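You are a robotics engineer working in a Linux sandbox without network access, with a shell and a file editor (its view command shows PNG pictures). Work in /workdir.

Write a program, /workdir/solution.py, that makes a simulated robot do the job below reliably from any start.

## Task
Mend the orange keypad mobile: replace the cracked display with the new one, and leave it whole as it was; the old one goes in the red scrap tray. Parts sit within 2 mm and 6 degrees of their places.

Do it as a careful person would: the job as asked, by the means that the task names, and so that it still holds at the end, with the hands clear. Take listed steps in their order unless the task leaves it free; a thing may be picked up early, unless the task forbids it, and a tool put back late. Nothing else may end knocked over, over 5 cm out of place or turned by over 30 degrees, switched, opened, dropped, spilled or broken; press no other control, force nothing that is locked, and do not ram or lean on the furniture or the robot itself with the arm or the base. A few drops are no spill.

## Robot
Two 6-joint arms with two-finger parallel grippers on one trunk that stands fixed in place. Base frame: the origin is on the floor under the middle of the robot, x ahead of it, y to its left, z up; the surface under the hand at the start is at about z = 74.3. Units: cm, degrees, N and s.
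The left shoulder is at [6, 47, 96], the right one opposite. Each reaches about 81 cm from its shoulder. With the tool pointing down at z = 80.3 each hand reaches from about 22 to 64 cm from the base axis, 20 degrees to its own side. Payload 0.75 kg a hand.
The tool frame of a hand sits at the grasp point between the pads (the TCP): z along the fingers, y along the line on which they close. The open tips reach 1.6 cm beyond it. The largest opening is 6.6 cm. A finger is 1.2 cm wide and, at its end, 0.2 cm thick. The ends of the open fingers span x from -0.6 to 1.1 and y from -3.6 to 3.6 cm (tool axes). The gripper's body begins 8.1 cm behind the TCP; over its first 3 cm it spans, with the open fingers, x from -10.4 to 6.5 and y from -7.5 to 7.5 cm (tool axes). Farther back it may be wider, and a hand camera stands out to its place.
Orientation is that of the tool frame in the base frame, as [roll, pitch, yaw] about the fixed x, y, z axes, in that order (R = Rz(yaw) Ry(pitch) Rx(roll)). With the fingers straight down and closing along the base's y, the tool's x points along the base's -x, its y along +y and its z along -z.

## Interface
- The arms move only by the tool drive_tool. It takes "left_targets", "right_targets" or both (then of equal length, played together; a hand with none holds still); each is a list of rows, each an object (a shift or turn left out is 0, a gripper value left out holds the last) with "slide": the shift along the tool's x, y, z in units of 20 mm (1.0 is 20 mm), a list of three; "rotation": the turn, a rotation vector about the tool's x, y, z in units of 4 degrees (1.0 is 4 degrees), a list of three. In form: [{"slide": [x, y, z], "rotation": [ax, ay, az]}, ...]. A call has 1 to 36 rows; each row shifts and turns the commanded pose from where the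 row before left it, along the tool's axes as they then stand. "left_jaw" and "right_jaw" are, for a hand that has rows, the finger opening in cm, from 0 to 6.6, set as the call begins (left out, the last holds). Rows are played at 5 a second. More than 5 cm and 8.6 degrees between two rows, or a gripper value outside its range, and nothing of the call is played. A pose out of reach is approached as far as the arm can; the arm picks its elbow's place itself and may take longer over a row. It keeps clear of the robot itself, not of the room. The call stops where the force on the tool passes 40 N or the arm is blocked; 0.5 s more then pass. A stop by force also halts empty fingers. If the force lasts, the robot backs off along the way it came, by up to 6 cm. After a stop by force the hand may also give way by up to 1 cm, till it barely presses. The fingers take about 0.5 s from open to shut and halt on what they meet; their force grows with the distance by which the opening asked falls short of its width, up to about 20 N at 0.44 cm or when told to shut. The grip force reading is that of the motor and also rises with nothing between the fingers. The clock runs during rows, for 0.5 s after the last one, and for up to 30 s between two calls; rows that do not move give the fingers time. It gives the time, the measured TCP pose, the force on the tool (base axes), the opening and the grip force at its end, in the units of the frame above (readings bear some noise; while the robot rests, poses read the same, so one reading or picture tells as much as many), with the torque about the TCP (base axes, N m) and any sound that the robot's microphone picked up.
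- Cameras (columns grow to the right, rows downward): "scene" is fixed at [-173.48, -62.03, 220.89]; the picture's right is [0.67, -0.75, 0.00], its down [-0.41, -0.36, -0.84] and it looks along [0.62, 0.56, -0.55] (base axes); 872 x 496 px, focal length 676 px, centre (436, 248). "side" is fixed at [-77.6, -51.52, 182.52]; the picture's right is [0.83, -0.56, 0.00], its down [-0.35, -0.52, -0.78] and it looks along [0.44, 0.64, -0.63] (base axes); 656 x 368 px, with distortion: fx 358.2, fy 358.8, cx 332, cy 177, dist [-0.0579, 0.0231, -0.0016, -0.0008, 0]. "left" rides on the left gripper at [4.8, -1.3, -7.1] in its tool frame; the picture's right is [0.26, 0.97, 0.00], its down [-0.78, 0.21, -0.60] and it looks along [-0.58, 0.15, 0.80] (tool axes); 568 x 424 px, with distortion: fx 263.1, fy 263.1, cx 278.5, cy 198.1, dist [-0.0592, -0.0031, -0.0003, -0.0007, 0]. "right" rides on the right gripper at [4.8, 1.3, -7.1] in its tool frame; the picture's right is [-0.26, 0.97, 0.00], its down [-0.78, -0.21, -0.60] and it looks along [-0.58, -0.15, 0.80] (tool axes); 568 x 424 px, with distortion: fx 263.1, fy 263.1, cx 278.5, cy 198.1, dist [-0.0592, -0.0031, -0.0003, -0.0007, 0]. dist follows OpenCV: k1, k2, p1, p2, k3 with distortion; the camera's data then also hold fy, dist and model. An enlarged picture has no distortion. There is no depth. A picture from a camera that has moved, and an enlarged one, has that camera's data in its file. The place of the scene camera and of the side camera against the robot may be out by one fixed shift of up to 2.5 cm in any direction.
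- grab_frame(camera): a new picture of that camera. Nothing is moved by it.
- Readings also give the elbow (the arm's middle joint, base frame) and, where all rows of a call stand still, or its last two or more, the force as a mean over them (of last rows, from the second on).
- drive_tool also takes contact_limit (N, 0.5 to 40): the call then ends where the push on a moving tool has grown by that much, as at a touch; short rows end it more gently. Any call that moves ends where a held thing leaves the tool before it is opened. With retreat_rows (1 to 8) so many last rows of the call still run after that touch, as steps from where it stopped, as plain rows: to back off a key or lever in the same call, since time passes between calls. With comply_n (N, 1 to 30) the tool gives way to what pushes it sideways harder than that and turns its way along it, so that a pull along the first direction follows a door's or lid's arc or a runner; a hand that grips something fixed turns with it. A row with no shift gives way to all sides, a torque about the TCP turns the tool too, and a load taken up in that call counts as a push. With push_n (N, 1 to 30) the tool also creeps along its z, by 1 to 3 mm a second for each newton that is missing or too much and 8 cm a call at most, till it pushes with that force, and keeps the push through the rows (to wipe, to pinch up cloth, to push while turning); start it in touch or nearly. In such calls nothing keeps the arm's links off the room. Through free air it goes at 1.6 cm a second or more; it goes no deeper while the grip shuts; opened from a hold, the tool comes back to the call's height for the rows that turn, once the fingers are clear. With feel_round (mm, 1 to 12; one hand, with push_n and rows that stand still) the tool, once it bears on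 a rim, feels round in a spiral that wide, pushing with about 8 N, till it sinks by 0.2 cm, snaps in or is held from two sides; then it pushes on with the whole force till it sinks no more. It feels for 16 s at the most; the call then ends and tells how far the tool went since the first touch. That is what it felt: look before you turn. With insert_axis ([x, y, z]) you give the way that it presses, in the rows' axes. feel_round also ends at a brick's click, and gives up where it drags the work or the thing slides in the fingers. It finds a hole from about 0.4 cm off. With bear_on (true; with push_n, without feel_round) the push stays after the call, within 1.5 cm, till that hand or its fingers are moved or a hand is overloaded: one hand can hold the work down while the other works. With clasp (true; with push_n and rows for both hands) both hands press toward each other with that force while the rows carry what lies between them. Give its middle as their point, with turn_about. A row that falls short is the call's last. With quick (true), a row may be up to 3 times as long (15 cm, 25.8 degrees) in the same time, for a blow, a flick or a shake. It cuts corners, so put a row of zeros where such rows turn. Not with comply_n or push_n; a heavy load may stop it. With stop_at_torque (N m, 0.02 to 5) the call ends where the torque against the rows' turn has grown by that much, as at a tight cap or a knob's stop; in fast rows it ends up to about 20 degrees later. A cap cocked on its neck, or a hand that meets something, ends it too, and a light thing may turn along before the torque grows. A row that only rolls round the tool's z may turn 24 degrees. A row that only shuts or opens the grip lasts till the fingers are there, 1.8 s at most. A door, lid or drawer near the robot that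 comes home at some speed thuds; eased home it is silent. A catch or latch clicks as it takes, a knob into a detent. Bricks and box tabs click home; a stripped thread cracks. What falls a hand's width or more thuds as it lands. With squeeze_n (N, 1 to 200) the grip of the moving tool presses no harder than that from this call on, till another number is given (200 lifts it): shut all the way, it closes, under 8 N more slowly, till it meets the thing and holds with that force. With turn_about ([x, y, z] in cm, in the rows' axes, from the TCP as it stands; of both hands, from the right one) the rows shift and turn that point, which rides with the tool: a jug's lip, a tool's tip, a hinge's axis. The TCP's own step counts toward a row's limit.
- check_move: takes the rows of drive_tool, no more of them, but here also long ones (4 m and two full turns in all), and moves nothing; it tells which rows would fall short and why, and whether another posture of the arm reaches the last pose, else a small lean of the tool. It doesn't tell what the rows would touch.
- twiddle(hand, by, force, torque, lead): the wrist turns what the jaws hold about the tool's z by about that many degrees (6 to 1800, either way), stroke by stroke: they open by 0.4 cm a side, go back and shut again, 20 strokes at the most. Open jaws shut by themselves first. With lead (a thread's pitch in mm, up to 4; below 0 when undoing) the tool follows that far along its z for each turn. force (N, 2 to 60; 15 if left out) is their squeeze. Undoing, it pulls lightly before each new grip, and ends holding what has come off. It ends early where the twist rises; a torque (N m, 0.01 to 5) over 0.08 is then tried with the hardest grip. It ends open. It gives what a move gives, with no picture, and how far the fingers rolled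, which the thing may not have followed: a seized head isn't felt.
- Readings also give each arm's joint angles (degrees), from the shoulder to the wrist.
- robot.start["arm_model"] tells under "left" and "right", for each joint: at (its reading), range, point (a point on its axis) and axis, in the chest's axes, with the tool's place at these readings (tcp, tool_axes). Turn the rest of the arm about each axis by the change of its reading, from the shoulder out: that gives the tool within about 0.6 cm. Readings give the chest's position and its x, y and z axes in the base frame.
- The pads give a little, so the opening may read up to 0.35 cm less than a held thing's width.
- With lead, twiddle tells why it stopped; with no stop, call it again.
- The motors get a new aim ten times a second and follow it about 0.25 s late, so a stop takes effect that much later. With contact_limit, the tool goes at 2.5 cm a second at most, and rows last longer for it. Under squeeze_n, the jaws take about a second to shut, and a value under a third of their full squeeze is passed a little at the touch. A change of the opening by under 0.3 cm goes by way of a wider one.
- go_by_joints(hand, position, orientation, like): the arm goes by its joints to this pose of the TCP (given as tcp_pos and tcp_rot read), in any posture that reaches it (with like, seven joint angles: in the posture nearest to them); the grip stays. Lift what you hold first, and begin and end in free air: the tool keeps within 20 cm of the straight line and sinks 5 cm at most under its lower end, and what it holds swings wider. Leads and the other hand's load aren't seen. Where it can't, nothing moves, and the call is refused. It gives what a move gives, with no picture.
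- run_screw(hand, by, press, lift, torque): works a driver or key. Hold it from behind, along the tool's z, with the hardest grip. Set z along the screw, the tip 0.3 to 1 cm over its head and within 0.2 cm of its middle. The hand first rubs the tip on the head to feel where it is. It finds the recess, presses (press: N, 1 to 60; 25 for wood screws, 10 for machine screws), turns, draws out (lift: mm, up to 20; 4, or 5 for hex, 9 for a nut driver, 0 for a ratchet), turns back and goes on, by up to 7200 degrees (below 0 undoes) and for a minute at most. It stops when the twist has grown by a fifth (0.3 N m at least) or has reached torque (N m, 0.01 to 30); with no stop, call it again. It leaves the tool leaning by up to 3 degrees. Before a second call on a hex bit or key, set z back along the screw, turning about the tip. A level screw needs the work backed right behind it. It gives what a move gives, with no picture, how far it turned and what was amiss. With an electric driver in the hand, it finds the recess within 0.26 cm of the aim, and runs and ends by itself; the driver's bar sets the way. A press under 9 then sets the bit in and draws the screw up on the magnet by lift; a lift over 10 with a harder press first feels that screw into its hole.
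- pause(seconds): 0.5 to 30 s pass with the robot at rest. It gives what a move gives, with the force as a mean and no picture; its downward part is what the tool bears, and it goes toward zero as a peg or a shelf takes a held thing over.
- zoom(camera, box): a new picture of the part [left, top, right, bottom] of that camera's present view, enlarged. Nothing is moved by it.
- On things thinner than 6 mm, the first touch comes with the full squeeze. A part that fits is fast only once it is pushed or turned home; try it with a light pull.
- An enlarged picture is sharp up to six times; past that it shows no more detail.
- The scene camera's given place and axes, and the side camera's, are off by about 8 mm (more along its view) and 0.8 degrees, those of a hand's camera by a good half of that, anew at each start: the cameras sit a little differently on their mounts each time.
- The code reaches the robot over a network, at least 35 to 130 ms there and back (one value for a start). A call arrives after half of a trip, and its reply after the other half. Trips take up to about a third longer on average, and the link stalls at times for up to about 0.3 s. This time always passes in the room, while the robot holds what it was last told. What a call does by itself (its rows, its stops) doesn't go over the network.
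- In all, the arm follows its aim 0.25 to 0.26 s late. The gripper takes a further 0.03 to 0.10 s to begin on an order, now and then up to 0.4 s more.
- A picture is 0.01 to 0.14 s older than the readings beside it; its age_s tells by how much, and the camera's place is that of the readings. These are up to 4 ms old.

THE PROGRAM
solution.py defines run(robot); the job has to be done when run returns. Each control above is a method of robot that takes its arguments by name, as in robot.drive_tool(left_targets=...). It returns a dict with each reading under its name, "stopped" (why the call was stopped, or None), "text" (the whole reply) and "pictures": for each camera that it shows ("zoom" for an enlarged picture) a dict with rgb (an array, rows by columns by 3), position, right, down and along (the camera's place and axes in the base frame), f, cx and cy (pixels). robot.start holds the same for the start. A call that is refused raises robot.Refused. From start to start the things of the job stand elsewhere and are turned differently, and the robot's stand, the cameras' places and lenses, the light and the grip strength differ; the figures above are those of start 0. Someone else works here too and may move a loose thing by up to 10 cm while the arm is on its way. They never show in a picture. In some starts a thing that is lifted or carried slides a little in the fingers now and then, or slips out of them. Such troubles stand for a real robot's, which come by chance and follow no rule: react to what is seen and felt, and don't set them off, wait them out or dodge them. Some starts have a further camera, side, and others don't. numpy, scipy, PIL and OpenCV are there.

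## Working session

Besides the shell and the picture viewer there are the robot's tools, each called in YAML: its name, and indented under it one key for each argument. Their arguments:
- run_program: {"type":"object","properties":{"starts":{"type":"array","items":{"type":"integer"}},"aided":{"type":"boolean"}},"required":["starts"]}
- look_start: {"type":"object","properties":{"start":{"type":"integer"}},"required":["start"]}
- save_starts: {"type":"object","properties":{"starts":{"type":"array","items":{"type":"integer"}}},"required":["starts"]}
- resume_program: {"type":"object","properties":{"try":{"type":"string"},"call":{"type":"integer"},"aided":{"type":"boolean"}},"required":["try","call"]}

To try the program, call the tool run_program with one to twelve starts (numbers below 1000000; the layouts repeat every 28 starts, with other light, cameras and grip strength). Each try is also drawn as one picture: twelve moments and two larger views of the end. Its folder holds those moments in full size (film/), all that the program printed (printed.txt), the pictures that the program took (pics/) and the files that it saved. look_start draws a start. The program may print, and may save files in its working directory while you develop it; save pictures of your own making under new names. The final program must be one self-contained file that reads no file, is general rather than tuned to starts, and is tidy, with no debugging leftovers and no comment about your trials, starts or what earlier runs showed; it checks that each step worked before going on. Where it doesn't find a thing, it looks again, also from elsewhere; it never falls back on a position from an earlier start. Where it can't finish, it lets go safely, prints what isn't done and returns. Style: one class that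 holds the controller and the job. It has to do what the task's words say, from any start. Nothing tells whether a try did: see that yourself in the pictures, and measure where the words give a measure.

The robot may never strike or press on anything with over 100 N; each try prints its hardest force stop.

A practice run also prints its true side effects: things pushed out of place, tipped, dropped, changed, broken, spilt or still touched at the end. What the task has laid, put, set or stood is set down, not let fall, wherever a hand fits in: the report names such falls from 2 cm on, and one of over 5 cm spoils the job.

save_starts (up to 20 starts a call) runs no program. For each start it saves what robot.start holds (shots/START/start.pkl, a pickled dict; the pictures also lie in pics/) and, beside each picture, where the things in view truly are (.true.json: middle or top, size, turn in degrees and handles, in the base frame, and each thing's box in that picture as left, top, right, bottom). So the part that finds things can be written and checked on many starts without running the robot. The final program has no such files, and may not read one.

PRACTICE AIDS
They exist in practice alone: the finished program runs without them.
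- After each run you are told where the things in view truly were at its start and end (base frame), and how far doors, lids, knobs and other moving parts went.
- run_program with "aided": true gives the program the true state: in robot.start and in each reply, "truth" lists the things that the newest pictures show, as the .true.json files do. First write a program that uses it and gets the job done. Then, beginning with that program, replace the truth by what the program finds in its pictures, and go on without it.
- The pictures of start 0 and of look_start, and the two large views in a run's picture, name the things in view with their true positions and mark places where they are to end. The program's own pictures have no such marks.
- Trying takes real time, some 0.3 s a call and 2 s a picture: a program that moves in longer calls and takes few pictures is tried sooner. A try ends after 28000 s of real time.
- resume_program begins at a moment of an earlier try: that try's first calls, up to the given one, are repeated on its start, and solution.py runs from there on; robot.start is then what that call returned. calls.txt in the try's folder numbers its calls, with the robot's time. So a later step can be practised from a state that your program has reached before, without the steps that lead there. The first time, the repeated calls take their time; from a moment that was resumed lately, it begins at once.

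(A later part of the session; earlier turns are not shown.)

```bash
cd /workdir && sed -n 318,349p src/1_base.py; sed -n 1,420p src/2_class.py
```

```text
        for axis in range(3):
            a, b = ((bound[:, axis] - origin[axis]).astype(np.float32) / v[:, axis, None] for bound in (form.lo, form.hi))
            near = np.minimum(a, b)
            enter, leave = np.maximum(enter, near), np.minimum(leave, np.maximum(a, b))
        hit, on_side, r = (enter <= leave) & (enter > 0), (enter > near).astype(int), form.round
        offset = 2 * (origin[:2] + enter[:, r, None] * v[:, None, :2]) - (form.lo + form.hi)[r, :2]
        hit[:, r] &= ((offset / (form.hi - form.lo)[r, :2]) ** 2).sum(-1) <= 1
        enter = np.where(hit, enter - 1e-5 * np.arange(len(form.lo)), 1e6)
        first = enter.argmin(1)
        t = enter[np.arange(len(first)), first]
        nearer = t < depth[index] - 1e-4
        index, first = index[nearer], first[nearer]
        depth[index], member[index], solid[index] = t[nearer], k, first
        colour[index] = form.colour[first, on_side[nearer, first]]
    return depth, colour, member, solid


def moved(scene, moving, motion):
    return [(form, motion @ T if k in moving else T) for k, (form, T) in enumerate(scene)]


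def visible_edges(pic, scene, moving):
    """The outline points of the scene's moving members that part two colours in this view."""
    X, direction, owner = [], [], []
    for k in moving:
        form, T = scene[k]
        points, along = apply(T, form.points), form.directions @ T[:3, :3].T
        side = unit(np.cross(along, points))
        side *= np.sign((side * (form.outward @ T[:3, :3].T)).sum(1))[:, None]
        X.append(points + side * form.bevels[:, None])
        direction.append(along)
        owner.append(np.c_[np.full(len(points), k), form.owners])


# ---------------------------------------------------------------- the controller and the job

TABLE = 74.3
LEANS = (15, 20, 10, 25, 30, 0, -15, -25)
CLEARANCE = 0.7
FINGER_ROOM = 1.2
OPEN = 6.6


class Mender:
    """Moves the arms, keeps track of where the things are, and does the repair.

    A step that fails raises RuntimeError; bring() then backs off and tries again from what it sees.
    """

    def __init__(self, robot):
        self.robot = robot
        self.arms = [self.make_arm(side, 4 + 9 * i) for i, side in enumerate(('left', 'right'))]
        self.active = None
        # What the pictures teach: the jig's x, y, z and yaw in the base frame, then for each arm the errors of its
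        # six joint readings and a shift.
        self.estimate = np.r_[0, 0, TABLE - MAT, -90, np.zeros(18)]
        self.covariance = np.diag(np.r_[3, 3, 0.6, 6, np.tile([0.4, 0.6, 0.8, 2, 2, 3, 0.2, 0.2, 0.2], 2)] ** 2)
        # A part's place is one of: seat, mat (set down there), loose, hand, tray, lost.
        self.parts = {name: Record(**vars(k), name=name, T=k.seat, place='lost' if name in ('new', 'tray') else 'seat',
                                   spot=None) for name, k in KINDS.items()}
        self.clicks = KINDS['cover'].clicks
        self.mat_seen = np.zeros(MAP.shape[:2], np.uint8)
        self.ribs, self.clutter = np.full((2, *MAP.shape[:2]), np.nan, np.float32)
        self.off_mat = np.zeros(MAP.shape[:2], np.uint8)
        self.read(robot.start)
        for arm in self.arms:
            arm.lens = lens_of(robot.start['pictures'][arm.side])
            arm.mount = inv(arm.reading @ TIP) @ arm.lens.given

    def make_arm(self, side, slot):
        model = self.robot.start['arm_model'][side]
        chain = np.array([model['point'][i] for i in (1, 3, 5)] + [model['tcp']])
        arm = Record(side=side, slot=slot, shoulder=chain[0] + self.robot.start['chest position'],
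                     links=norm(np.diff(chain, axis=0), axis=1), held=None, gripped=0.0, fixed_at=None, gain=(1, 1, 1),
                     leads=np.array([-FRICTION, FRICTION]))
        q = inverse(arm, pose(np.array(model['tool_axes']).T, np.add(model['tcp'], arm.shoulder - chain[0])))
        joints = [0, 1, 3, 4, 5, 6]
        zero = (q - np.array(model['at'])[joints]) * [0, 1, 1, 0, 1, 0]
        arm.lowest, arm.highest = np.array(model['range'])[joints].T + zero
        # The arm is kept off the stretched elbow and the stretched wrist.
        arm.lowest[[2, 4]] = 9, 15
        return arm

    # ---------------------------------------------------------------- readings

    def read(self, reply):
        self.listen(reply)
        for arm in self.arms:
            rotation = Rotation.from_euler('xyz', reply[arm.side + '_tcp_rot'], degrees=True).as_matrix()
            arm.reading = pose(rotation, reply[arm.side + '_tcp_pos'])
            arm.q, arm.opening = inverse(arm, arm.reading), reply[arm.side + '_grip_width']
            arm.angles = list(reply[arm.side + '_joint angles'])
            if arm.held:
                arm.held.T = self.tip(arm) @ arm.grasp

    def listen(self, reply):
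        """Counts the catches of frame and cover that hold: they snap as they take and pop as they let go."""
        for line in reply['text'].splitlines():
            if line.startswith('heard:'):
                self.clicks = max(0, self.clicks + line.count('snap') - line.count('pop'))

    def jig(self, estimate=None):
        x = self.estimate if estimate is None else estimate
        return shift(*x[:3]) @ turn(z=x[3])

    def tip(self, arm, estimate=None, q=None):
        x = self.estimate if estimate is None else estimate
        errors = x[arm.slot:arm.slot + 9]
        return inv(self.jig(x)) @ shift(*errors[6:]) @ forward(arm, (arm.q if q is None else q) + errors[:6]) @ TIP

    def joints(self, arm, tips):
        errors = self.estimate[arm.slot:arm.slot + 9]
        return inverse(arm, shift(*-errors[6:]) @ self.jig() @ tips @ inv(TIP)) - errors[:6]

    def view(self, arm):
        """The jig's frame as the hand's camera sees it."""
        return inv(self.tip(arm) @ arm.mount)

    # ---------------------------------------------------------------- moving

    def play(self, arm, commands, opening=None):
        """Plays a list of joint commands, and notices a stop or the loss of what the hand holds."""
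        rows = []
        for q in commands:
            start, goal = arm.aim, forward(arm, q)
            step = gap(start, goal)
            count = int(max(norm(step[:3]) / 4.5, norm(step[3:]) / 8)) + 1
            for i in range(count):
                aim = between(start, goal, (i + 1) / count)
                step, arm.aim = untwist(inv(arm.aim) @ aim), aim
                rows.append({'slide': (step[:3] / 2).tolist(), 'rotation': (step[3:] / 4).tolist()})
        jaw = {} if opening is None else {arm.side + '_jaw': float(min(opening, OPEN))}
        for i in range(0, len(rows), 36):
            reply = self.robot.drive_tool(**{arm.side + '_targets': rows[i:i + 36]}, **jaw)
            self.read(reply)
            if 'now the measured' in reply['text']:
                arm.aim = arm.reading
            elif reply['stopped']:
                self.take_aim(arm)
            if arm.held and (arm.opening < arm.gripped - 0.5 or 'left the tool' in reply['text']):
                part, arm.held = arm.held, None
                part.place = 'lost'
                raise RuntimeError(f'the {part.title} slipped out of the fingers')
            if reply['stopped']:
                raise RuntimeError(f'the {arm.side} arm was stopped')

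    def take_aim(self, arm):
        """Commands the pose where the arm is, so that it is known from where the next rows go on."""
        arm.aim = forward(arm, arm.q + sag(arm.q))
        self.read(self.robot.go_by_joints(
            hand=arm.side, position=arm.aim[:3, 3].tolist(), like=arm.angles,
            orientation=Rotation.from_matrix(arm.aim[:3, :3]).as_euler('xyz', degrees=True).tolist()))

    @staticmethod
    def command(arm, q, step=0.0):
        """What the joints must be told to end a step at q: each is led by as much as its friction holds it back."""
        back, forth = arm.leads
        return q + sag(q) + (forth + back) / 2 + (forth - back) / 2 * np.clip(step / 0.08, -1, 1)

    def glide(self, arm, goals, step=1.5, opening=None):
        """Moves the fingertips on straight lines, by so many cm a row."""
        tips = [self.tip(arm)]
        for goal in goals:
            start = tips[-1]
            way = gap(start, goal)
            count = int(max(norm(way[:3]) / step, norm(way[3:]) / 7)) + 1
            tips += [between(start, goal, (i + 1) / count) for i in range(count)]
        path = np.vstack([arm.q, self.joints(arm, np.array(tips[1:]))])
        beyond = np.maximum(np.maximum(arm.lowest + 1 - path, path - arm.highest + 1), 0)
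        if (beyond > beyond[0]).any() or np.abs(np.diff(path, axis=0)).max() > 45:
            raise RuntimeError(f'a move is out of the {arm.side} arm\'s reach')
        commands = [self.command(arm, q, q - before) for before, q in zip(path, path[1:])]
        if len(commands) > 1:
            commands.insert(0, commands[0] - path[1] + path[0])
        self.play(arm, commands, opening)

    @staticmethod
    def learn(arm, step, miss, rate):
        """Corrects the leads by how far a slow step in free air fell short."""
        for row, sense in enumerate((-1, 1)):
            lead = arm.leads[row] + rate * np.clip(miss, -0.4, 0.4) * (step * sense > 0.08)
            arm.leads[row] = np.clip(lead, sense * FRICTION - 0.5, sense * FRICTION + 0.5)

    def line_up(self, arm, goal, tolerance):
        """Turns the wrist, which steps finest, till lowering the shoulder alone will lead the fingertips to the goal."""
        point, joints = arm.grasp if arm.held else np.eye(4), [1, 3, 4, 5]

        def miss(q):
            return gap(self.tip(arm, q=q) @ point, goal @ point)[[0, 1, 2, 5]]

        for _ in range(6):
            J = np.stack([(miss(arm.q) - miss(arm.q + 0.1 * np.eye(6)[j])) / 0.1 for j in joints], 1)
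            step = np.zeros(6)
            step[joints] = np.linalg.solve(J, miss(arm.q))
            left = miss(arm.q + step * np.eye(6)[1])
            if norm(left[:2]) < tolerance and abs(left[3]) < 6 * tolerance:
                return
            step[1] = 0
            step = np.where(np.abs(step) < 0.08, 0, np.clip(step, -2, 2))
            target = arm.q + step
            self.play(arm, [self.command(arm, target, step)])
            self.learn(arm, step, target - arm.q, 0.35)

    def lower(self, arm, height):
        """Lowers the fingertips with the shoulder alone, to a height or till they meet something."""
        shoulder, stalls = np.eye(6)[1], 0
        while stalls < 3 and self.tip(arm)[2, 3] > height + 0.1:
            before = self.tip(arm)[2, 3]
            step = min(before - height, 0.45) / (before - self.tip(arm, q=arm.q + shoulder)[2, 3]) + 0.15 * stalls
            self.play(arm, [self.command(arm, arm.q + step * shoulder, shoulder)])
            stalls += self.tip(arm)[2, 3] > before - 0.06
        return self.tip(arm)[2, 3] - height

    def settle(self, arm, goal, tolerance=0.08, opening=None):
        """Comes down on a pose from just above it. Returns how far over it the fingertips have stayed."""
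        hover, start = shift(z=0.5) @ goal, arm.q
        self.glide(arm, [hover], 0.5, opening)
        target = self.joints(arm, hover)
        if target[1] > start[1] + 0.3:
            self.learn(arm, target - start, target - arm.q, 0.15)
        self.line_up(arm, goal, tolerance)
        return self.lower(arm, goal[2, 3])

    def relax(self, arm, opening=None, rows=3):
        """Holds still with no joint straining, so that the fingers can open or shut without pushing."""
        self.play(arm, [self.command(arm, arm.q)] * rows, opening)

    def bear_down(self, arm, degrees):
        """Presses straight down from a touch, by about 10 N for each degree, with the shoulder alone."""
        q = self.command(arm, arm.q, np.eye(6)[1])
        for d in degrees:
            command = q + [0, d, 0.3 * d, 0, 0, 0]
            self.play(arm, [np.minimum(command, arm.highest - 0.2)] * 2)

    def rise(self, arm, by, step=0.5):
        self.glide(arm, [shift(z=by) @ self.tip(arm)], step)

    def travel(self, arm, goal, opening=OPEN):
        """Takes the empty hand to a pose, high over everything and with the other hand out of the way."""
        if self.active not in (None, arm):
            self.retire(self.active)
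        self.active = arm
        start = self.tip(arm)
        swing = self.joints(arm, goal) - arm.q
        way, stops = gap(start, goal), []
        if norm(way[:2]) > 2.5 or norm(way[3:]) > 12:
            height = 4.5 if abs(swing[5]) < 60 else 7.0
            ends = [shift(z=max(height - T[2, 3], 0)) @ T for T in (start, goal)]
            count = int(abs(swing[5]) / 60) + 1
            stops = [ends[0]]
            for share in np.arange(1, count) / count:
                halfway = self.tip(arm, q=arm.q + swing * share)
                stops.append(pose(halfway[:3, :3], between(*ends, share)[:3, 3]))
            stops.append(ends[1])
        self.glide(arm, stops + [goal], 2.5, opening)

    def retire(self, arm):
        """Takes a hand up and to its own side."""
        start = self.tip(arm)
        side = np.sign(arm.shoulder[1])
        rest = inv(self.jig()) @ shift(30, 35 * side, 96) @ hand_pose(180 + 45 * side, 0)
        up = shift(z=max(8 - start[2, 3], 0)) @ start
        swing = self.joints(arm, rest) - arm.q
        halfway = self.tip(arm, q=arm.q + swing / 2)
        self.glide(arm, [up, pose(halfway[:3, :3], (up + rest)[:3, 3] / 2), rest], 3.5)
        self.active = None

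    # ---------------------------------------------------------------- looking

    def photograph(self, arm, box=None):
        if box is None:
            reply, camera = self.robot.grab_frame(camera=arm.side), arm.side
        else:
            reply, camera = self.robot.zoom(camera=arm.side, box=[int(v) for v in box]), 'zoom'
        self.listen(reply)
        pic = picture(reply['pictures'][camera], arm.gain, self.scene(self.view(arm)))
        pic.hidden, arm.gain = finger_mask(pic, arm.mount, arm.opening), pic.gain
        return pic

    def close_up(self, arm, part, margin=0.3, also=()):
        pad = (margin, margin, 0)
        points = np.vstack([apply(part.T, box_corners(part.shape.low - pad, part.shape.high + pad)), *also])
        uv, size = project(arm.lens, apply(self.view(arm), points)), arm.lens.size
        lo, hi = np.clip(uv.min(0) - 14, 0, size), np.clip(uv.max(0) + 14, 0, size)
        half = np.clip(max((hi - lo) / size), 0.25, 1) * size / 2
        middle = np.clip((lo + hi) / 2, half, size - half)
        return self.photograph(arm, np.r_[middle - half, middle + half])

    def known(self, but=None):
        return [part for part in self.parts.values() if part.place != 'lost' and part is not but]

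    def scene(self, view, but=None):
        return [(JIG, view)] + [(part.shape, view @ part.T) for part in self.known(but)]

    def fix(self, arm, pic, span=0.3, guess=None):
        """Measures where the camera is against the jig and the parts in the phone, and corrects the estimate."""
        if arm.fixed_at is not None:
            way = gap(arm.fixed_at, self.tip(arm))
            way = norm(way[:3]) + norm(way[3:]) / 3
            drifting = np.arange(arm.slot + 3, arm.slot + 9)
            self.covariance[drifting, drifting] += np.repeat([0.03, 0.012], 3) ** 2 * (way + 0.3) * (1 + way / 15)
        arm.fixed_at = self.tip(arm)
        moving = [0] + [i + 1 for i, part in enumerate(self.known()) if part.place == 'seat']
        fits = []
        for dz in (0,) if span < 1 else (0, -0.7, 0.7, -1.4, 1.4):
            start = (self.view(arm) if guess is None else guess) @ shift(z=dz)
            start = search(pic, self.scene(start), moving, start, span, (0,) if span < 1 else (-6, -3, 0, 3, 6))
            sigma = (0.4, 0.4, 0.4, 1.5, 1.5, 1.5) if span < 1 else (1, 1, 1, 4, 4, 3)
            fits.append(refine(pic, self.scene(start), moving, start, sigma, (6, 4, 3, 2)))
        fit = max(fits, key=lambda f: f.count)
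        if fit.count < 50 or fit.share < 0.5:
            return False

        def error(x):
            return untwist(inv(self.tip(arm, x) @ arm.mount @ fit.T))

        x, noise = self.estimate, fit.covariance + np.diag(np.repeat([0.008, 0.04], 3) ** 2)
        for _ in range(2):
            residual = error(x)
            H = np.stack([(error(x + 1e-3 * d) - residual) * 1e3 for d in np.eye(len(x))], 1)
            gain = self.covariance @ H.T @ inv(H @ self.covariance @ H.T + noise)
            x = self.estimate + gain @ (-residual - H @ (self.estimate - x))
        self.estimate, self.covariance = x, self.covariance - gain @ H @ self.covariance
        arm.fixed_at = self.tip(arm)
        if arm.held:
            arm.held.T = arm.fixed_at @ arm.grasp
        return True

    def measure(self, arm, pic, part, starts, sigma, span=0.0, turns=(0,)):
        """The best fit of a part to the picture from the starting poses given; later ones only if needed."""
        view, best = self.view(arm), None
        others = self.scene(view, but=part)
        k = len(others)
        for start in starts:
            T = view @ start
            if span:
                T = search(pic, others + [(part.shape, T)], [k], T, span, turns)
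            fit = refine(pic, others + [(part.shape, T)], [k], T, sigma, (8, 5, 3, 2))
            fit.pose, fit.colours = inv(view) @ fit.T, agreement(pic, others + [(part.shape, fit.T)], k)
            fit.score = fit.share * min(1, fit.count / 20) + 0.5 * fit.colours
            fit.good = fit.share > 0.45 and fit.count >= 10 and fit.colours > 0.12
            if best is None or fit.score > best.score + 0.02:
                best = fit
            if best.good and best.share > 0.8:
                break
        return best

    def rested(self, arm, part, T):
        """The level pose on the camera's line of sight through T in which a part rests on the things under it."""
        heights, T = self.heights(part, surroundings=False), levelled(T, T[2, 3])
        ray = apply(T, (0, 0, part.shape.high[2])) - (self.tip(arm) @ arm.mount)[:3, 3]
        rises = np.arange(MAT, heights.max() + 0.1, 0.1) - T[2, 3]
        poses = np.array([shift(*ray / ray[2] * rise) @ T for rise in rises])
        return poses[np.argmax(self.depth(heights, poses, self.underside(part) * 0.85) < 0.06)]

    def measure_loose(self, arm, pic, part, guess, span):
        """Fits a part that lies flat on what is under it, or else at any slope."""
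        turns, level = (0, -4, 4, -8, 8), self.rested(arm, part, guess)
        flat = self.measure(arm, pic, part, [level], (0.5, 0.5, 0.15, 0.8, 0.8, 5), span, turns)
        if flat.good and flat.share > 0.8 or part.name == 'tray':
            return flat
        raised = shift(z=0.4 * (level[2, 3] < MAT + 0.1)) @ level
        starts = [guess] + [raised @ turn(x, y) for x, y in ((0, 12), (0, -12), (12, 0), (-12, 0))]
        free = self.measure(arm, pic, part, starts, (0.5, 0.5, 0.6, 8, 8, 6), span, turns)
        return free if free.score > flat.score + 0.08 else flat

    def measure_held(self, arm, pic=None):
        """Finds how the part sits in the fingers, in which it may have slid or swung."""
        part, tip = arm.held, self.tip(arm)
        pic = pic or self.close_up(arm, part)
        starts = [tip @ turn(y=angle) @ arm.grasp for angle in (0, 5, -5, 11, -11)]
        sigma = (0.15, 0.05, 0.1, 1, 3, 1) if part.grip.turn == 0 else (0.05, 0.15, 0.1, 3, 1, 1)
        fit = self.measure(arm, pic, part, starts[:1], sigma)
        if fit.share < 0.7:
            wider = self.measure(arm, pic, part, starts, sigma, span=0.5)
            fit = wider if wider.score > fit.score + 0.05 else fit
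        if fit.good:
            arm.grasp, part.T = inv(tip) @ fit.pose, fit.pose

    def overview(self, arm):
        """A whole picture, used to correct the arm's estimate and the map of the mat."""
        pic = self.photograph(arm)
        self.fix(arm, pic, 0.8)
        self.map_mat(arm, pic)
        return pic

    def map_mat(self, arm, pic):
        """Notes how far the mat goes and which of its cells are bare."""
        view = self.view(arm)
        X = apply(view, MAP + (0, 0, MAT))
        uv = project(pic, X)
        seen = in_view(pic, uv) & (X[..., 2] > 0.6 * norm(X, axis=-1)) & (unit(X) @ view[:3, 2] < -0.55)
        rgb = sample(cv2.GaussianBlur(pic.rgb, (0, 0), 0.7), uv)
        blue, brightness = bluish(rgb), rgb.sum(-1)
        groove = brightness < 0.84 * cv2.morphologyEx(brightness, cv2.MORPH_CLOSE, np.ones((5, 5)))
        covered = np.zeros(seen.shape, np.uint8)
        _, _, member, solid = cast(self.scene(view), X[seen])
        covered[seen] = (member > 0) | (solid > 0)
        self.mat_seen |= cv2.erode(np.uint8(seen & blue), np.ones((3, 3)))
        seen &= (grown(covered, 0.6) == 0) & (cv2.erode(np.uint8(seen), np.ones((5, 5))) > 0)
        layers = [(self.clutter, ~blue)]
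        if self.tip(arm)[2, 3] > 7:
            layers.append((self.ribs, grown(np.uint8(seen & groove & blue), 0.25)))
        for layer, now in layers:
            layer[seen] = np.where(np.isnan(layer), now, (layer + now) / 2)[seen]
        self.clutter[(covered > 0) & (self.heights(surroundings=False) > MAT)] = 0
        _, labels, stats, _ = cv2.connectedComponentsWithStats(self.mat_seen)
        large = np.flatnonzero(stats[1:, cv2.CC_STAT_AREA] * CELL ** 2 > 60) + 1
        if len(large):
            self.off_mat[:] = 1
            cv2.fillConvexPoly(self.off_mat, cv2.convexHull(cv2.findNonZero(np.uint8(np.isin(labels, large)))), 0)

    def look_at(self, target, distance, arms=None):
        """Puts a hand's camera at this distance from a point, looking down on it between the open fingers."""
        options = []
        for arm in arms or self.arms:
            for direction in range(0, 360, 45):
                for lean in (15, 30, 0, -15):
                    hand = hand_pose(direction, lean)
                    line = -hand[:3, :3] @ arm.mount[:3, 3]
                    tip = shift(*(target - unit(line) * (distance - norm(line)))) @ hand
                    cost = (self.strain(arm, tip[None])[0] + np.degrees(np.arccos(-unit(line)[2])) / 8
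                            + abs(self.joints(arm, tip)[5] - arm.q[5]) / 150 + (direction % 180 > 0)
                            + (arm is not self.active) + abs(lean - 15) / 15)
                    if np.isfinite(cost) and (self.depth(self.heights(), tip, HAND_BODY) < -1 and tip[2, 3] > 3):
                        options.append((cost, arm, tip))
        if not options:
            return None
        _, arm, tip = min(options, key=lambda option: option[0])
        self.travel(arm, tip)
        return arm

    def spot(self, arm, pic, part):
        """Looks for a lost thing in a whole picture, and makes sure of it in an enlarged one."""
        view, ground = self.view(arm), self.heights(surroundings=False)
        reach = norm(part.shape.high[:2])
        highest, lowest = grown(ground, reach), -grown(-ground, reach)
        if part.name != 'tray':
            highest = np.maximum(highest, MAT + 0.6)
        nearness = np.clip(1 - cv2.distanceTransform(self.off_mat, cv2.DIST_L2, 3) * CELL / 10, 0, 1)
        nearness *= 0.7 + 0.3 * np.exp(-(norm(MAP[..., :2] - part.T[:2, 3], axis=-1) / 6) ** 2)
        levels = [(z, nearness * (lowest < z + 0.7) * (highest > z - 0.35))
                  for z in np.arange(MAT, highest.max() + 0.3, 0.6)]
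        before = part.T
        for guess in sightings(pic, view, self.scene(view), part, levels[:1] if part.name == 'tray' else levels):
            part.T = guess
            close = self.close_up(arm, part, 1.5)
            guesses = [guess] + [guess @ turn(z=180)] * (part.symmetry == 360)
            fit = max((self.measure_loose(arm, close, part, T, 0.9) for T in guesses), key=lambda f: f.score)
            if fit.good:
                twins = [fit.pose @ turn(z=angle) for angle in range(0, 360, part.symmetry)]
                part.T, part.place = min(twins, key=lambda T: norm(gap(before, T)[3:])), 'loose'
```

```bash
cd /workdir && sed -n 421,924p src/2_class.py
```

```text
                return True
        part.T = before
        return False

    def find(self, part):
        """Looks for a lost thing where it last was, and then all over the mat."""
        last = np.r_[part.T[:2, 3], MAT]
        places = sorted(self.survey_places(), key=lambda place: norm(place - last))
        for target, distance in [(last, 20), (last, 28)] + [(place, d) for d in (26, 20) for place in places]:
            arm = self.look_at(target, distance)
            if arm and self.spot(arm, self.overview(arm), part):
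                return
        raise RuntimeError(f'the {part.title} is nowhere to be seen')

    @staticmethod
    def survey_places():
        return [np.array([x, y, MAT]) for x, y in ((18, 4), (18, -11), (4, -13), (-8, -13), (-8, 6))]

    def find_phone(self):
        """Finds the mat in the first pictures and the phone on it, and sets both hands' cameras by the phone."""
        table = np.stack(np.meshgrid(np.arange(15, 75.0), np.arange(-50, 50.0), [TABLE]), -1)[:, :, 0]
        votes = np.zeros(table.shape[:2])
        for shot in self.robot.start['pictures'].values():
            pic = picture(shot)
            X = apply(inv(pic.given), table)
            uv = project(pic, X)
            votes += in_view(pic, uv) * (X[..., 2] > 0.5 * norm(X, axis=-1)) * bluish(sample(pic.rgb, uv))
        self.estimate[:2] = table[votes > 0, :2].mean(0) if votes.any() else table.mean((0, 1))[:2]
        for arm in self.arms:
            self.take_aim(arm)
            self.retire(arm)
        for arm in self.arms:
            for target in [(0, 0, MAT), (0, -8, MAT), (-10, 0, MAT), (10, 0, MAT), (0, 8, MAT), (0, -16, MAT)]:
                if self.look_at(np.array(target), 28, [arm]) and self.calibrate(arm) and self.first_fix(arm):
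                    break
            else:
                raise RuntimeError(f'the {arm.side} camera does not find the phone')
            if self.look_at(np.zeros(3), 18, [arm]):
                self.fix(arm, self.photograph(arm), 1.2)

    def calibrate(self, arm):
        """Measures where the camera sits against the fingertips, from their outline at two openings."""
        shots = []
        corners = project(arm.lens, apply(inv(arm.mount), finger_edges(OPEN)[0]))
        box = np.r_[np.maximum(corners.min(0) - 30, 0), np.minimum(corners.max(0) + 30, arm.lens.size)]
        for opening in (2.5, OPEN):
            self.relax(arm, opening)
            shots.append((self.photograph(arm, box), arm.opening))
        mount, share = fit_mount(arm.mount, shots)
        if share > 0.5:
            arm.mount = mount
        return share > 0.5

    def first_fix(self, arm):
        pic, view, cover = self.photograph(arm), self.view(arm), self.parts['cover']
        bare_mat = [(shape([block('mat', (-90, 90), (-90, 90), (MAT - 1, MAT))], 90), view)]
        for found in sightings(pic, view, bare_mat, cover, [(cover.seat[2, 3], True)]):
            guesses = [found @ turn(z=angle) @ inv(cover.seat) for angle in (0, 180)]
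            guess = max(guesses, key=lambda T: self.trial_fit(pic, view @ T))
            before = self.estimate.copy()
            if all(other.fixed_at is None for other in self.arms):
                jig = self.jig() @ guess
                self.estimate[[0, 1, 3]] = *jig[:2, 3], heading(jig)
            if self.fix(arm, pic, 1.2, view @ guess):
                return True
            self.estimate, arm.fixed_at = before, None
        return False

    def trial_fit(self, pic, view):
        """How many edges of the closed phone and its jig can be matched, starting from this view."""
        scene = [(JIG, view), (COVER, view @ KINDS['cover'].seat)]
        start = search(pic, scene, [0, 1], view, 1.2, (-6, -3, 0, 3, 6))
        return refine(pic, moved(scene, [0, 1], start @ inv(view)), [0, 1], start, (1, 1, 1.5, 4, 4, 3), (6, 4, 2)).count

    def survey(self):
        """Maps the mat and finds the tray and the new display."""
        for target in self.survey_places():
            arm = self.look_at(target, 27)
            if arm:
                pic = self.overview(arm)
                for part in (self.parts['tray'], self.parts['new']):
                    if part.place == 'lost':
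                        self.spot(arm, pic, part)

    # ---------------------------------------------------------------- planning

    def heights(self, but=None, extra=(), surroundings=True):
        """A map of the heights of all known things. What is off the mat and away from them rises at 45 degrees."""
        heights = height_map([(JIG, np.eye(4))] + [(part.shape, part.T) for part in self.known(but)] + list(extra))
        if not surroundings:
            return heights
        things = height_map([(part.shape, part.T) for part in self.known()]) > MAT
        unknown = self.off_mat & ~grown(np.uint8(things), 2.5)
        return np.maximum(heights, MAT + np.minimum(cv2.distanceTransform(unknown, cv2.DIST_L2, 3) * CELL, 12))

    def roughness(self):
        """For each map cell, how likely it is that a rib or a foreign thing lies there."""
        return np.nan_to_num(np.fmax(self.ribs, self.clutter), nan=0.5)

    @staticmethod
    def depth(heights, poses, points):
        """How deep the points, at each of the poses, dip into the height map; below 0 they are clear by that much."""
        points = apply(poses, points)
        return (heights[cells(points)] - points[..., 2]).max(-1)

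    def strain(self, arm, tips):
        """For each fingertip pose, a cost that grows toward the end of the arm's reach and is infinite beyond."""
        cost = 0
        for rise in (0, 3.5):
            q = self.joints(arm, shift(z=rise) @ tips)
            room = np.minimum(q - arm.lowest, arm.highest - q).min(-1)
            cost = np.maximum(cost, np.where(room < 3.8, np.inf, np.maximum(8 - room, 0) * 0.3))
        return cost

    def grips(self, part, in_phone):
        """The ways of holding a part: arm, fingertip pose in the part's frame, width and a cost."""
        for arm in self.arms:
            for x, y, angle, width, fits_phone in part.grips:
                for direction in (angle, angle + 180):
                    for lean in LEANS:
                        if in_phone and not (fits_phone and lean >= 10):
                            continue
                        T = shift(x, y, part.low + 0.5 * abs(np.sin(np.radians(lean)))) @ hand_pose(direction, lean)
                        cost = abs(lean - 15) / 12 + np.hypot(x - part.grips[0][0], y) * 0.6 + 2 * (not fits_phone)
                        yield Record(arm=arm, T=T, width=width, turn=angle, cost=cost)

    def cost(self, grip, poses, heights, in_phone):
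        """What it costs to hold a part like this at each of its poses, for reach and for room round the hand."""
        tips = poses @ grip.T
        body = self.depth(heights, tips, HAND_BODY)
        cost = self.strain(grip.arm, tips) + np.where(body > -0.7, np.inf, np.maximum(body + 2.5, 0))
        if not in_phone:
            fingers = finger_points(min(grip.width + FINGER_ROOM, OPEN))
            dip = self.depth(heights, tips, fingers)
            cost += np.where(dip > 0.6, np.inf, 12 * np.maximum(dip, 0))
            ends = apply(tips, fingers[:12])
            over_clutter = self.roughness()[cells(ends)] * (ends[..., 2] < MAT + 0.9)
            cost += 3 * over_clutter.mean(-1)
        return cost

    def takes(self, part, heights, in_phone):
        """The grips with which a part can be taken from where it is, cheapest first."""
        seated = part.place == 'seat'
        grips = list(self.grips(part, in_phone or seated))
        for grip in grips:
            grip.cost += self.cost(grip, part.T[None], heights, seated)[0] + 0.7 * (grip.arm is not self.active)
        return sorted((grip for grip in grips if np.isfinite(grip.cost)), key=lambda grip: grip.cost)

    def free_spots(self, part, heights):
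        """Poses in which a part would lie on bare mat with room round it, and what each costs."""
        taken = np.uint8((heights > MAT + 0.05) | (self.roughness() > 0.3)) | self.off_mat
        room = cv2.distanceTransform(np.uint8(heights < MAT + 0.05), cv2.DIST_L2, 3) * CELL
        poses, costs = [], []
        for angle, extra in ((0, 0), (90, 2.5), (-90, 2.5)):
            half = np.abs(rotation_by((0, 0, angle)) @ part.shape.high)[:2] + 0.35
            footprint = np.ones(2 * (half[::-1] / CELL).round().astype(int) + 1)
            free = cv2.dilate(taken, footprint, borderValue=1)[::3, ::3] == 0
            places, tight = MAP[::3, ::3][free], np.maximum(1.2 - cv2.erode(room, footprint)[::3, ::3][free], 0)
            spots = np.tile(shift(z=MAT) @ turn(z=angle), (len(places), 1, 1))
            spots[:, :2, 3] = places[:, :2]
            poses.append(spots)
            costs.append(extra + 0.7 * tight + 0.12 * norm(places[:, :2] - part.T[:2, 3], axis=1))
        return np.vstack(poses), np.concatenate(costs)

    def goals(self, part, place, heights):
        if place == 'seat':
            return part.seat[None], np.zeros(1)
        if place == 'mat':
            return self.free_spots(part, heights)
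        offsets = [(x, y, angle) for x in (0, -0.8, 0.8, -1.6, 1.6) for y in (0, -0.4, 0.4) for angle in (0, 90, 180, 270)]
        poses = [self.parts['tray'].T @ shift(x, y, TRAY_FLOOR) @ turn(z=angle) for x, y, angle in offsets]
        return np.array(poses), np.array([0.6 * np.hypot(x, y) for x, y, _ in offsets])

    def best_move(self, part, grips, place, poses, costs, heights):
        best = None
        for grip in grips:
            if not len(poses) or best and best.cost <= grip.cost + costs.min():
                break
            roll = np.abs(self.joints(grip.arm, poses @ grip.T)[:, 5] - self.joints(grip.arm, part.T @ grip.T)[5])
            total = grip.cost + costs + self.cost(grip, poses, heights, place == 'seat')
            total += np.where(roll > 135, np.inf, roll / 60)
            if total.min() < (best.cost if best else np.inf):
                best = Record(grip=grip, goal=poses[total.argmin()], place=place, cost=total.min())
        return best

    def plan(self, part, place, reserved=()):
        """The next move that brings a part to its place: straight there, or to a spot from which it can go on."""
        heights = grown(self.heights(part, reserved), 0.35)
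        move = self.best_move(part, self.takes(part, heights, place == 'seat'), place,
                              *self.goals(part, place, heights), heights)
        if place == 'mat' or move and move.cost < 9:
            return move
        spots, costs = self.free_spots(part, heights)
        onward = np.full(len(spots), np.inf)
        for grip in self.grips(part, in_phone=True):
            poses, extra = self.goals(part, place, heights)
            there = self.cost(grip, poses, heights, place == 'seat') + extra
            if len(spots) and np.isfinite(there.min()):
                roll = self.joints(grip.arm, spots @ grip.T)[:, 5] - self.joints(grip.arm, poses[there.argmin()] @ grip.T)[5]
                total = grip.cost + there.min() + self.cost(grip, spots, heights, False)
                onward = np.minimum(onward, np.where(np.abs(roll) > 120, np.inf, total))
        usable = np.isfinite(onward)
        relay = self.best_move(part, self.takes(part, heights, False), 'mat', spots[usable],
                               (costs + onward)[usable], heights)
        return relay if relay and (not move or relay.cost + 3 < move.cost) else move

    def reservations(self, part):
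        """Room on the mat that has to stay free: for the displays on their way, and for larger parts still to come."""
        reserved = []

        def keep(other, T, margin):
            lo, hi = other.shape.low - margin, other.shape.high + margin
            reserved.append((shape([block('mat', (lo[0], hi[0]), (lo[1], hi[1]), (0, 0.9))], 90), T))

        new, tray = self.parts['new'], self.parts['tray']
        if new.place in ('loose', 'mat') and part is not new:
            keep(new, new.T, 1.3)
        if part.name not in STACK:
            return reserved
        for other, place in ((self.parts['old'], 'tray'), (new, 'seat')):
            if other.place not in (place, 'lost') and tray.place != 'lost':
                move = self.plan(other, place)
                if move and move.place == 'mat':
                    keep(other, move.goal, 1.3)
                    break
        for other in (self.parts[name] for name in STACK[STACK.index(part.name) + 1:]):
            if other.place == 'seat' and other.shape.high[0] > part.shape.high[0]:
                move = self.plan(other, 'mat', reserved)
                if move:
                    keep(other, move.goal, 1.0)
        return reserved

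    # ---------------------------------------------------------------- handling parts

    def pick(self, part, grip):
        """Takes a part and lifts it. Returns False, with nothing touched, if it lies other than was planned for."""
        arm, seated, opening = grip.arm, part.place == 'seat', grip.width + FINGER_ROOM
        self.travel(arm, shift(z=2 if seated else 3.2) @ part.T @ grip.T, opening)
        if seated:
            pic = self.close_up(arm, part, 0.5, self.landmarks(part))
            if not self.fix(arm, pic) and not self.fix(arm, self.photograph(arm), 1.2):
                raise RuntimeError('the phone does not look as it should')
        else:
            self.overview(arm)
            fit = self.measure_loose(arm, self.close_up(arm, part, 1.0), part, part.T, 0.8)
            if not fit.good:
                part.place = 'lost'
                raise RuntimeError(f'the {part.title} is not where it was')
            change, part.T = gap(part.T, fit.pose), fit.pose
            if norm(change[:3]) > 0.6 or norm(change[3:]) > 7:
                return False
        goal = part.T @ grip.T
        self.glide(arm, [shift(z=1.4) @ goal], 0.5)
        if self.settle(arm, goal) > 0.3:
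            raise RuntimeError(f'the fingers do not get down to the {part.title}')
        self.relax(arm, 0, 5)
        if abs(arm.opening - grip.width + 0.08) > 0.25:
            self.relax(arm, opening)
            part.place = part.place if seated else 'lost'
            raise RuntimeError(f'the fingers missed the {part.title}')
        arm.held, arm.gripped, arm.grasp = part, arm.opening, inv(self.tip(arm)) @ part.T
        part.place, part.grip = 'hand', grip
        for _ in range(4):
            self.rise(arm, 1.1, 0.3)
            if self.tip(arm)[2, 3] > goal[2, 3] + 0.7:
                break
        else:
            raise RuntimeError(f'the {part.title} does not come free')
        if part.clicks:
            self.clicks = min(self.clicks, part.clicks - 1)
        self.measure_held(arm)
        return True

    @staticmethod
    def landmarks(part):
        """Points on the jig's rim that a picture of a part's seat should take in."""
        return [(part.seat[0, 3] + x, y, 0) for x in (-3, 3) for y in (-3.8, 3.8)]

    @staticmethod
    def underside(part):
        lo, hi = part.shape.low, part.shape.high
        return np.array([(x, y, 0) for x in np.linspace(lo[0], hi[0], 14) for y in np.linspace(lo[1], hi[1], 7)])

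    def carry(self, arm, goal):
        """Carries the held part to above a pose, as low as what lies on the way allows."""
        part = arm.held
        hand = apply(inv(arm.grasp), np.vstack([finger_points(arm.opening), HAND_BODY]))
        heights = grown(self.heights(part), 0.7)
        # The phone's pins stand over its shell, and what the map does not explain may be a rib of the mat.
        heights[heights > 0.8] = np.maximum(heights[heights > 0.8], 1.3)
        heights = np.maximum(heights, MAT + 0.8)
        way = gap(part.T, goal)
        count = int(max(norm(way[:2]), norm(way[3:]) / 6)) + 2
        poses = np.array([between(part.T, goal, share) for share in np.linspace(0, 1, count)])
        z = poses[:, 2, 3] + self.depth(heights, poses, np.vstack([self.underside(part), hand])) + CLEARANCE
        poses[:, 2, 3] = [z[max(i - 1, 0):i + 2].max() for i in range(count)]
        self.glide(arm, poses @ inv(arm.grasp), 1.3)

    def let_go(self, arm, place):
        part, arm.held = arm.held, None
        part.place = place
        self.relax(arm, arm.gripped + 1.0, 4)
        self.rise(arm, 2)

    def set_down(self, arm, goal, place):
        """Lowers the held part onto the mat or the tray's floor, lets go and checks that it lies there."""
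        part = arm.held
        self.measure_held(arm)
        self.settle(arm, shift(z=-0.05) @ goal @ inv(arm.grasp), 0.3)
        self.let_go(arm, place)
        fit = self.measure(arm, self.close_up(arm, part, 0.8), part, [part.T, goal], (0.4, 0.4, 0.2, 2, 2, 4), 0.5, (0, -4, 4))
        if not fit.good:
            part.place = 'lost'
            raise RuntimeError(f'the {part.title} does not lie where it was set down')
        part.T = fit.pose

    def put_on_mat(self, arm, goal):
        """Sets the held part down at the goal, or at another spot if that is no longer free."""
        part = arm.held
        for _ in range(3):
            if goal is not None:
                self.carry(arm, goal)
                self.overview(arm)
            heights = grown(self.heights(part), 0.35)
            spots, costs = self.free_spots(part, heights)
            if goal is not None and any(norm(gap(spot, goal)[:2]) < 0.8 for spot in spots):
                return self.set_down(arm, goal, 'mat')
            grip = Record(**{**vars(part.grip), 'T': inv(arm.grasp)})
            move = self.best_move(part, [grip], 'mat', spots, costs, heights)
            if move is None:
                break
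            goal = move.goal
        raise RuntimeError(f'there is no room on the mat for the {part.title}')

    def put_in_tray(self, arm, goal):
        part, tray = arm.held, self.parts['tray']
        self.carry(arm, shift(z=0.01) @ goal)
        self.glide(arm, [shift(z=tray.T[2, 3] + tray.shape.high[2] + 1 - part.T[2, 3]) @ self.tip(arm)])
        pic = self.photograph(arm)
        self.fix(arm, pic, 0.6)
        fit = self.measure_loose(arm, pic, tray, tray.T, 1.2)
        if not fit.good:
            tray.place = 'lost'
            raise RuntimeError('the tray is not where it was')
        goal, tray.T = fit.pose @ inv(tray.T) @ goal, fit.pose
        self.glide(arm, [shift(z=part.T[2, 3] - goal[2, 3]) @ goal @ inv(arm.grasp)], 0.5)
        self.set_down(arm, goal, 'tray')

    def misfit(self, part, T=None):
        """How far a part is off its seat: sideways at its worst corner, and the heights of middle and top corner."""
        corners = box_corners(part.shape.low, part.shape.high * (1, 1, 0)) * (1, 1, 0)
        error = apply(inv(part.seat) @ (part.T if T is None else T), corners) - corners
        return Record(side=norm(error[:, :2], axis=1).max(), height=error[:, 2].mean(), top=error[:, 2].max())

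    def sight_seat(self, arm):
        pic = self.close_up(arm, arm.held, 0.3, self.landmarks(arm.held))
        if not self.fix(arm, pic):
            self.fix(arm, self.photograph(arm), 0.6)
        self.measure_held(arm, pic)

    def insert(self, arm):
        """Lowers the held part into its seat; where it lands on the rim, lifts it, looks again and tries anew."""
        part = arm.held
        self.carry(arm, part.seat)
        self.sight_seat(arm)
        for attempt in range(10):
            angle = np.radians(137 * attempt)
            aside = 0.08 * (attempt > 1) * np.array([np.cos(angle), np.sin(angle)])
            home = part.seat @ inv(arm.grasp)
            self.settle(arm, shift(*aside, part.rim - 0.05) @ home, 0.04)
            if self.lower(arm, home[2, 3] - 0.05) < part.rim - 0.1:
                self.bear_down(arm, [0.3])
            self.sight_seat(arm)
            miss = self.misfit(part)
            if miss.side < 0.2 and miss.height < min(0.24, part.rim - 0.1) or part.clicks and self.clicks >= part.clicks:
                self.let_go(arm, 'seat')
                return self.check_seated(arm, part)
            self.relax(arm)
            self.rise(arm, part.rim + 0.8 - miss.height, 0.3)
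        raise RuntimeError(f'the {part.title} does not go into its seat')

    def check_seated(self, arm, part):
        part.place = 'loose'
        pic = self.close_up(arm, part, 0.5, self.landmarks(part))
        self.fix(arm, pic)
        fit = self.measure(arm, pic, part, [part.seat, part.T], (0.2, 0.2, 0.12, 2, 2, 3))
        if not fit.good:
            part.place = 'lost'
            raise RuntimeError(f'the {part.title} is not to be seen in its seat')
        miss = self.misfit(part, fit.pose)
        if miss.side > 0.2 or miss.height > 0.22:
            part.T = fit.pose
            raise RuntimeError(f'the {part.title} does not sit in its seat')
        part.T, part.place = part.seat, 'seat'

    def click_home(self, part):
        """Presses frame or cover with the shut fingertips until its catches hold. Returns whether they do."""
        top = part.seat[2, 3] + (part.shape.high[2] if part.name == 'cover' else 1.15)
        heights = grown(self.heights(), 0.35)
        for x in (0, 0, 2.4, 0):
            if self.clicks >= part.clicks:
                break
            point = shift(x, 0, top)
            grips = [Record(arm=arm, T=hand_pose(direction, lean), cost=abs(lean - 15) / 12 + (arm is not self.active))
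                     for arm in self.arms for direction in (0, 180) for lean in LEANS[:5]]
            grip = min(grips, key=lambda g: g.cost + self.cost(g, point[None], heights, True)[0])
            arm = grip.arm
            self.travel(arm, shift(z=2) @ point @ grip.T)
            self.fix(arm, self.photograph(arm))
            self.relax(arm, 0)
            self.settle(arm, point @ grip.T, 0.15)
            self.bear_down(arm, (0.3, 0.8, 1.5, 2.2))
            self.rise(arm, 1.5, 0.3)
        return self.clicks >= part.clicks

    def back_off(self):
        """After a failed step: sets down what the hand still holds, opens it and takes it up."""
        arm = self.active
        for attempt in range(4 if arm else 0):
            try:
                if arm.held and attempt == 0:
                    self.put_on_mat(arm, None)
                elif arm.held:
                    part = arm.held
                    self.lower(arm, self.tip(arm)[2, 3] + self.depth(self.heights(part), part.T, self.underside(part)))
                    self.let_go(arm, 'lost')
                self.relax(arm, max(arm.opening, arm.gripped + 0.6))
                return self.rise(arm, max(3.5 - self.tip(arm)[2, 3], 0.5))
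            except RuntimeError as trouble:
                print(f'Backing off: {trouble}.')

    # ---------------------------------------------------------------- the job

    def bring(self, name, place):
        part, tray = self.parts[name], self.parts['tray']
        for _ in range(14):
            if part.place == place or place == 'mat' and part.place == 'loose' and part.T[2, 3] < MAT + 0.3:
                return
            try:
                for thing in [part] + [tray] * (place == 'tray'):
                    if thing.place == 'lost':
                        self.find(thing)
                move = self.plan(part, place, self.reservations(part)) or self.plan(part, place)
                if move is None:
                    part.place = part.place if part.place == 'seat' else 'lost'
                    raise RuntimeError(f'there is no way to move the {part.title}')
                if not self.pick(part, move.grip):
                    continue
                if move.place == 'seat':
                    self.insert(move.grip.arm)
                elif move.place == 'tray':
                    self.put_in_tray(move.grip.arm, move.goal)
                else:
                    self.put_on_mat(move.grip.arm, move.goal)
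            except RuntimeError as trouble:
                print(f'Trying again: {trouble}.')
                self.back_off()
        if part.place != place:
            raise RuntimeError(f'the {part.title} could not be brought to the {place}')

    def close(self, name):
        """Seats frame or cover and presses it till it clicks; if it will not, takes it off and seats it anew."""
        part = self.parts[name]
        for _ in range(3):
            self.bring(name, 'seat')
            if self.click_home(part):
                return
            self.bring(name, 'mat')
        raise RuntimeError(f'the {part.title} does not click home')

    def mend(self):
        self.find_phone()
        self.survey()
        for part in (self.parts['tray'], self.parts['new']):
            if part.place == 'lost':
                self.find(part)
        for name in STACK:
            self.bring(name, 'mat')
        self.bring('old', 'tray')
        self.bring('new', 'seat')
        for name in STACK[::-1]:
            if self.parts[name].clicks:
                self.close(name)
            else:
                self.bring(name, 'seat')

    def work(self):
        try:
            self.mend()
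            print('The new display is in, the phone is closed and the cracked display lies in the tray.')
        except (RuntimeError, self.robot.Refused) as trouble:
            wanted = {name: 'tray' if name == 'old' else 'seat' for name in STACK + ['old', 'new']}
            left = [self.parts[name].title for name, place in wanted.items() if self.parts[name].place != place]
            print(f'Not finished: {trouble}. Not in place: {", ".join(left) or "nothing"}.')
        try:
            self.back_off()
            if self.active:
                self.retire(self.active)
        except (RuntimeError, self.robot.Refused) as trouble:
            print(f'The hand could not be taken clear: {trouble}.')


def run(robot):
    Mender(robot).work()
```

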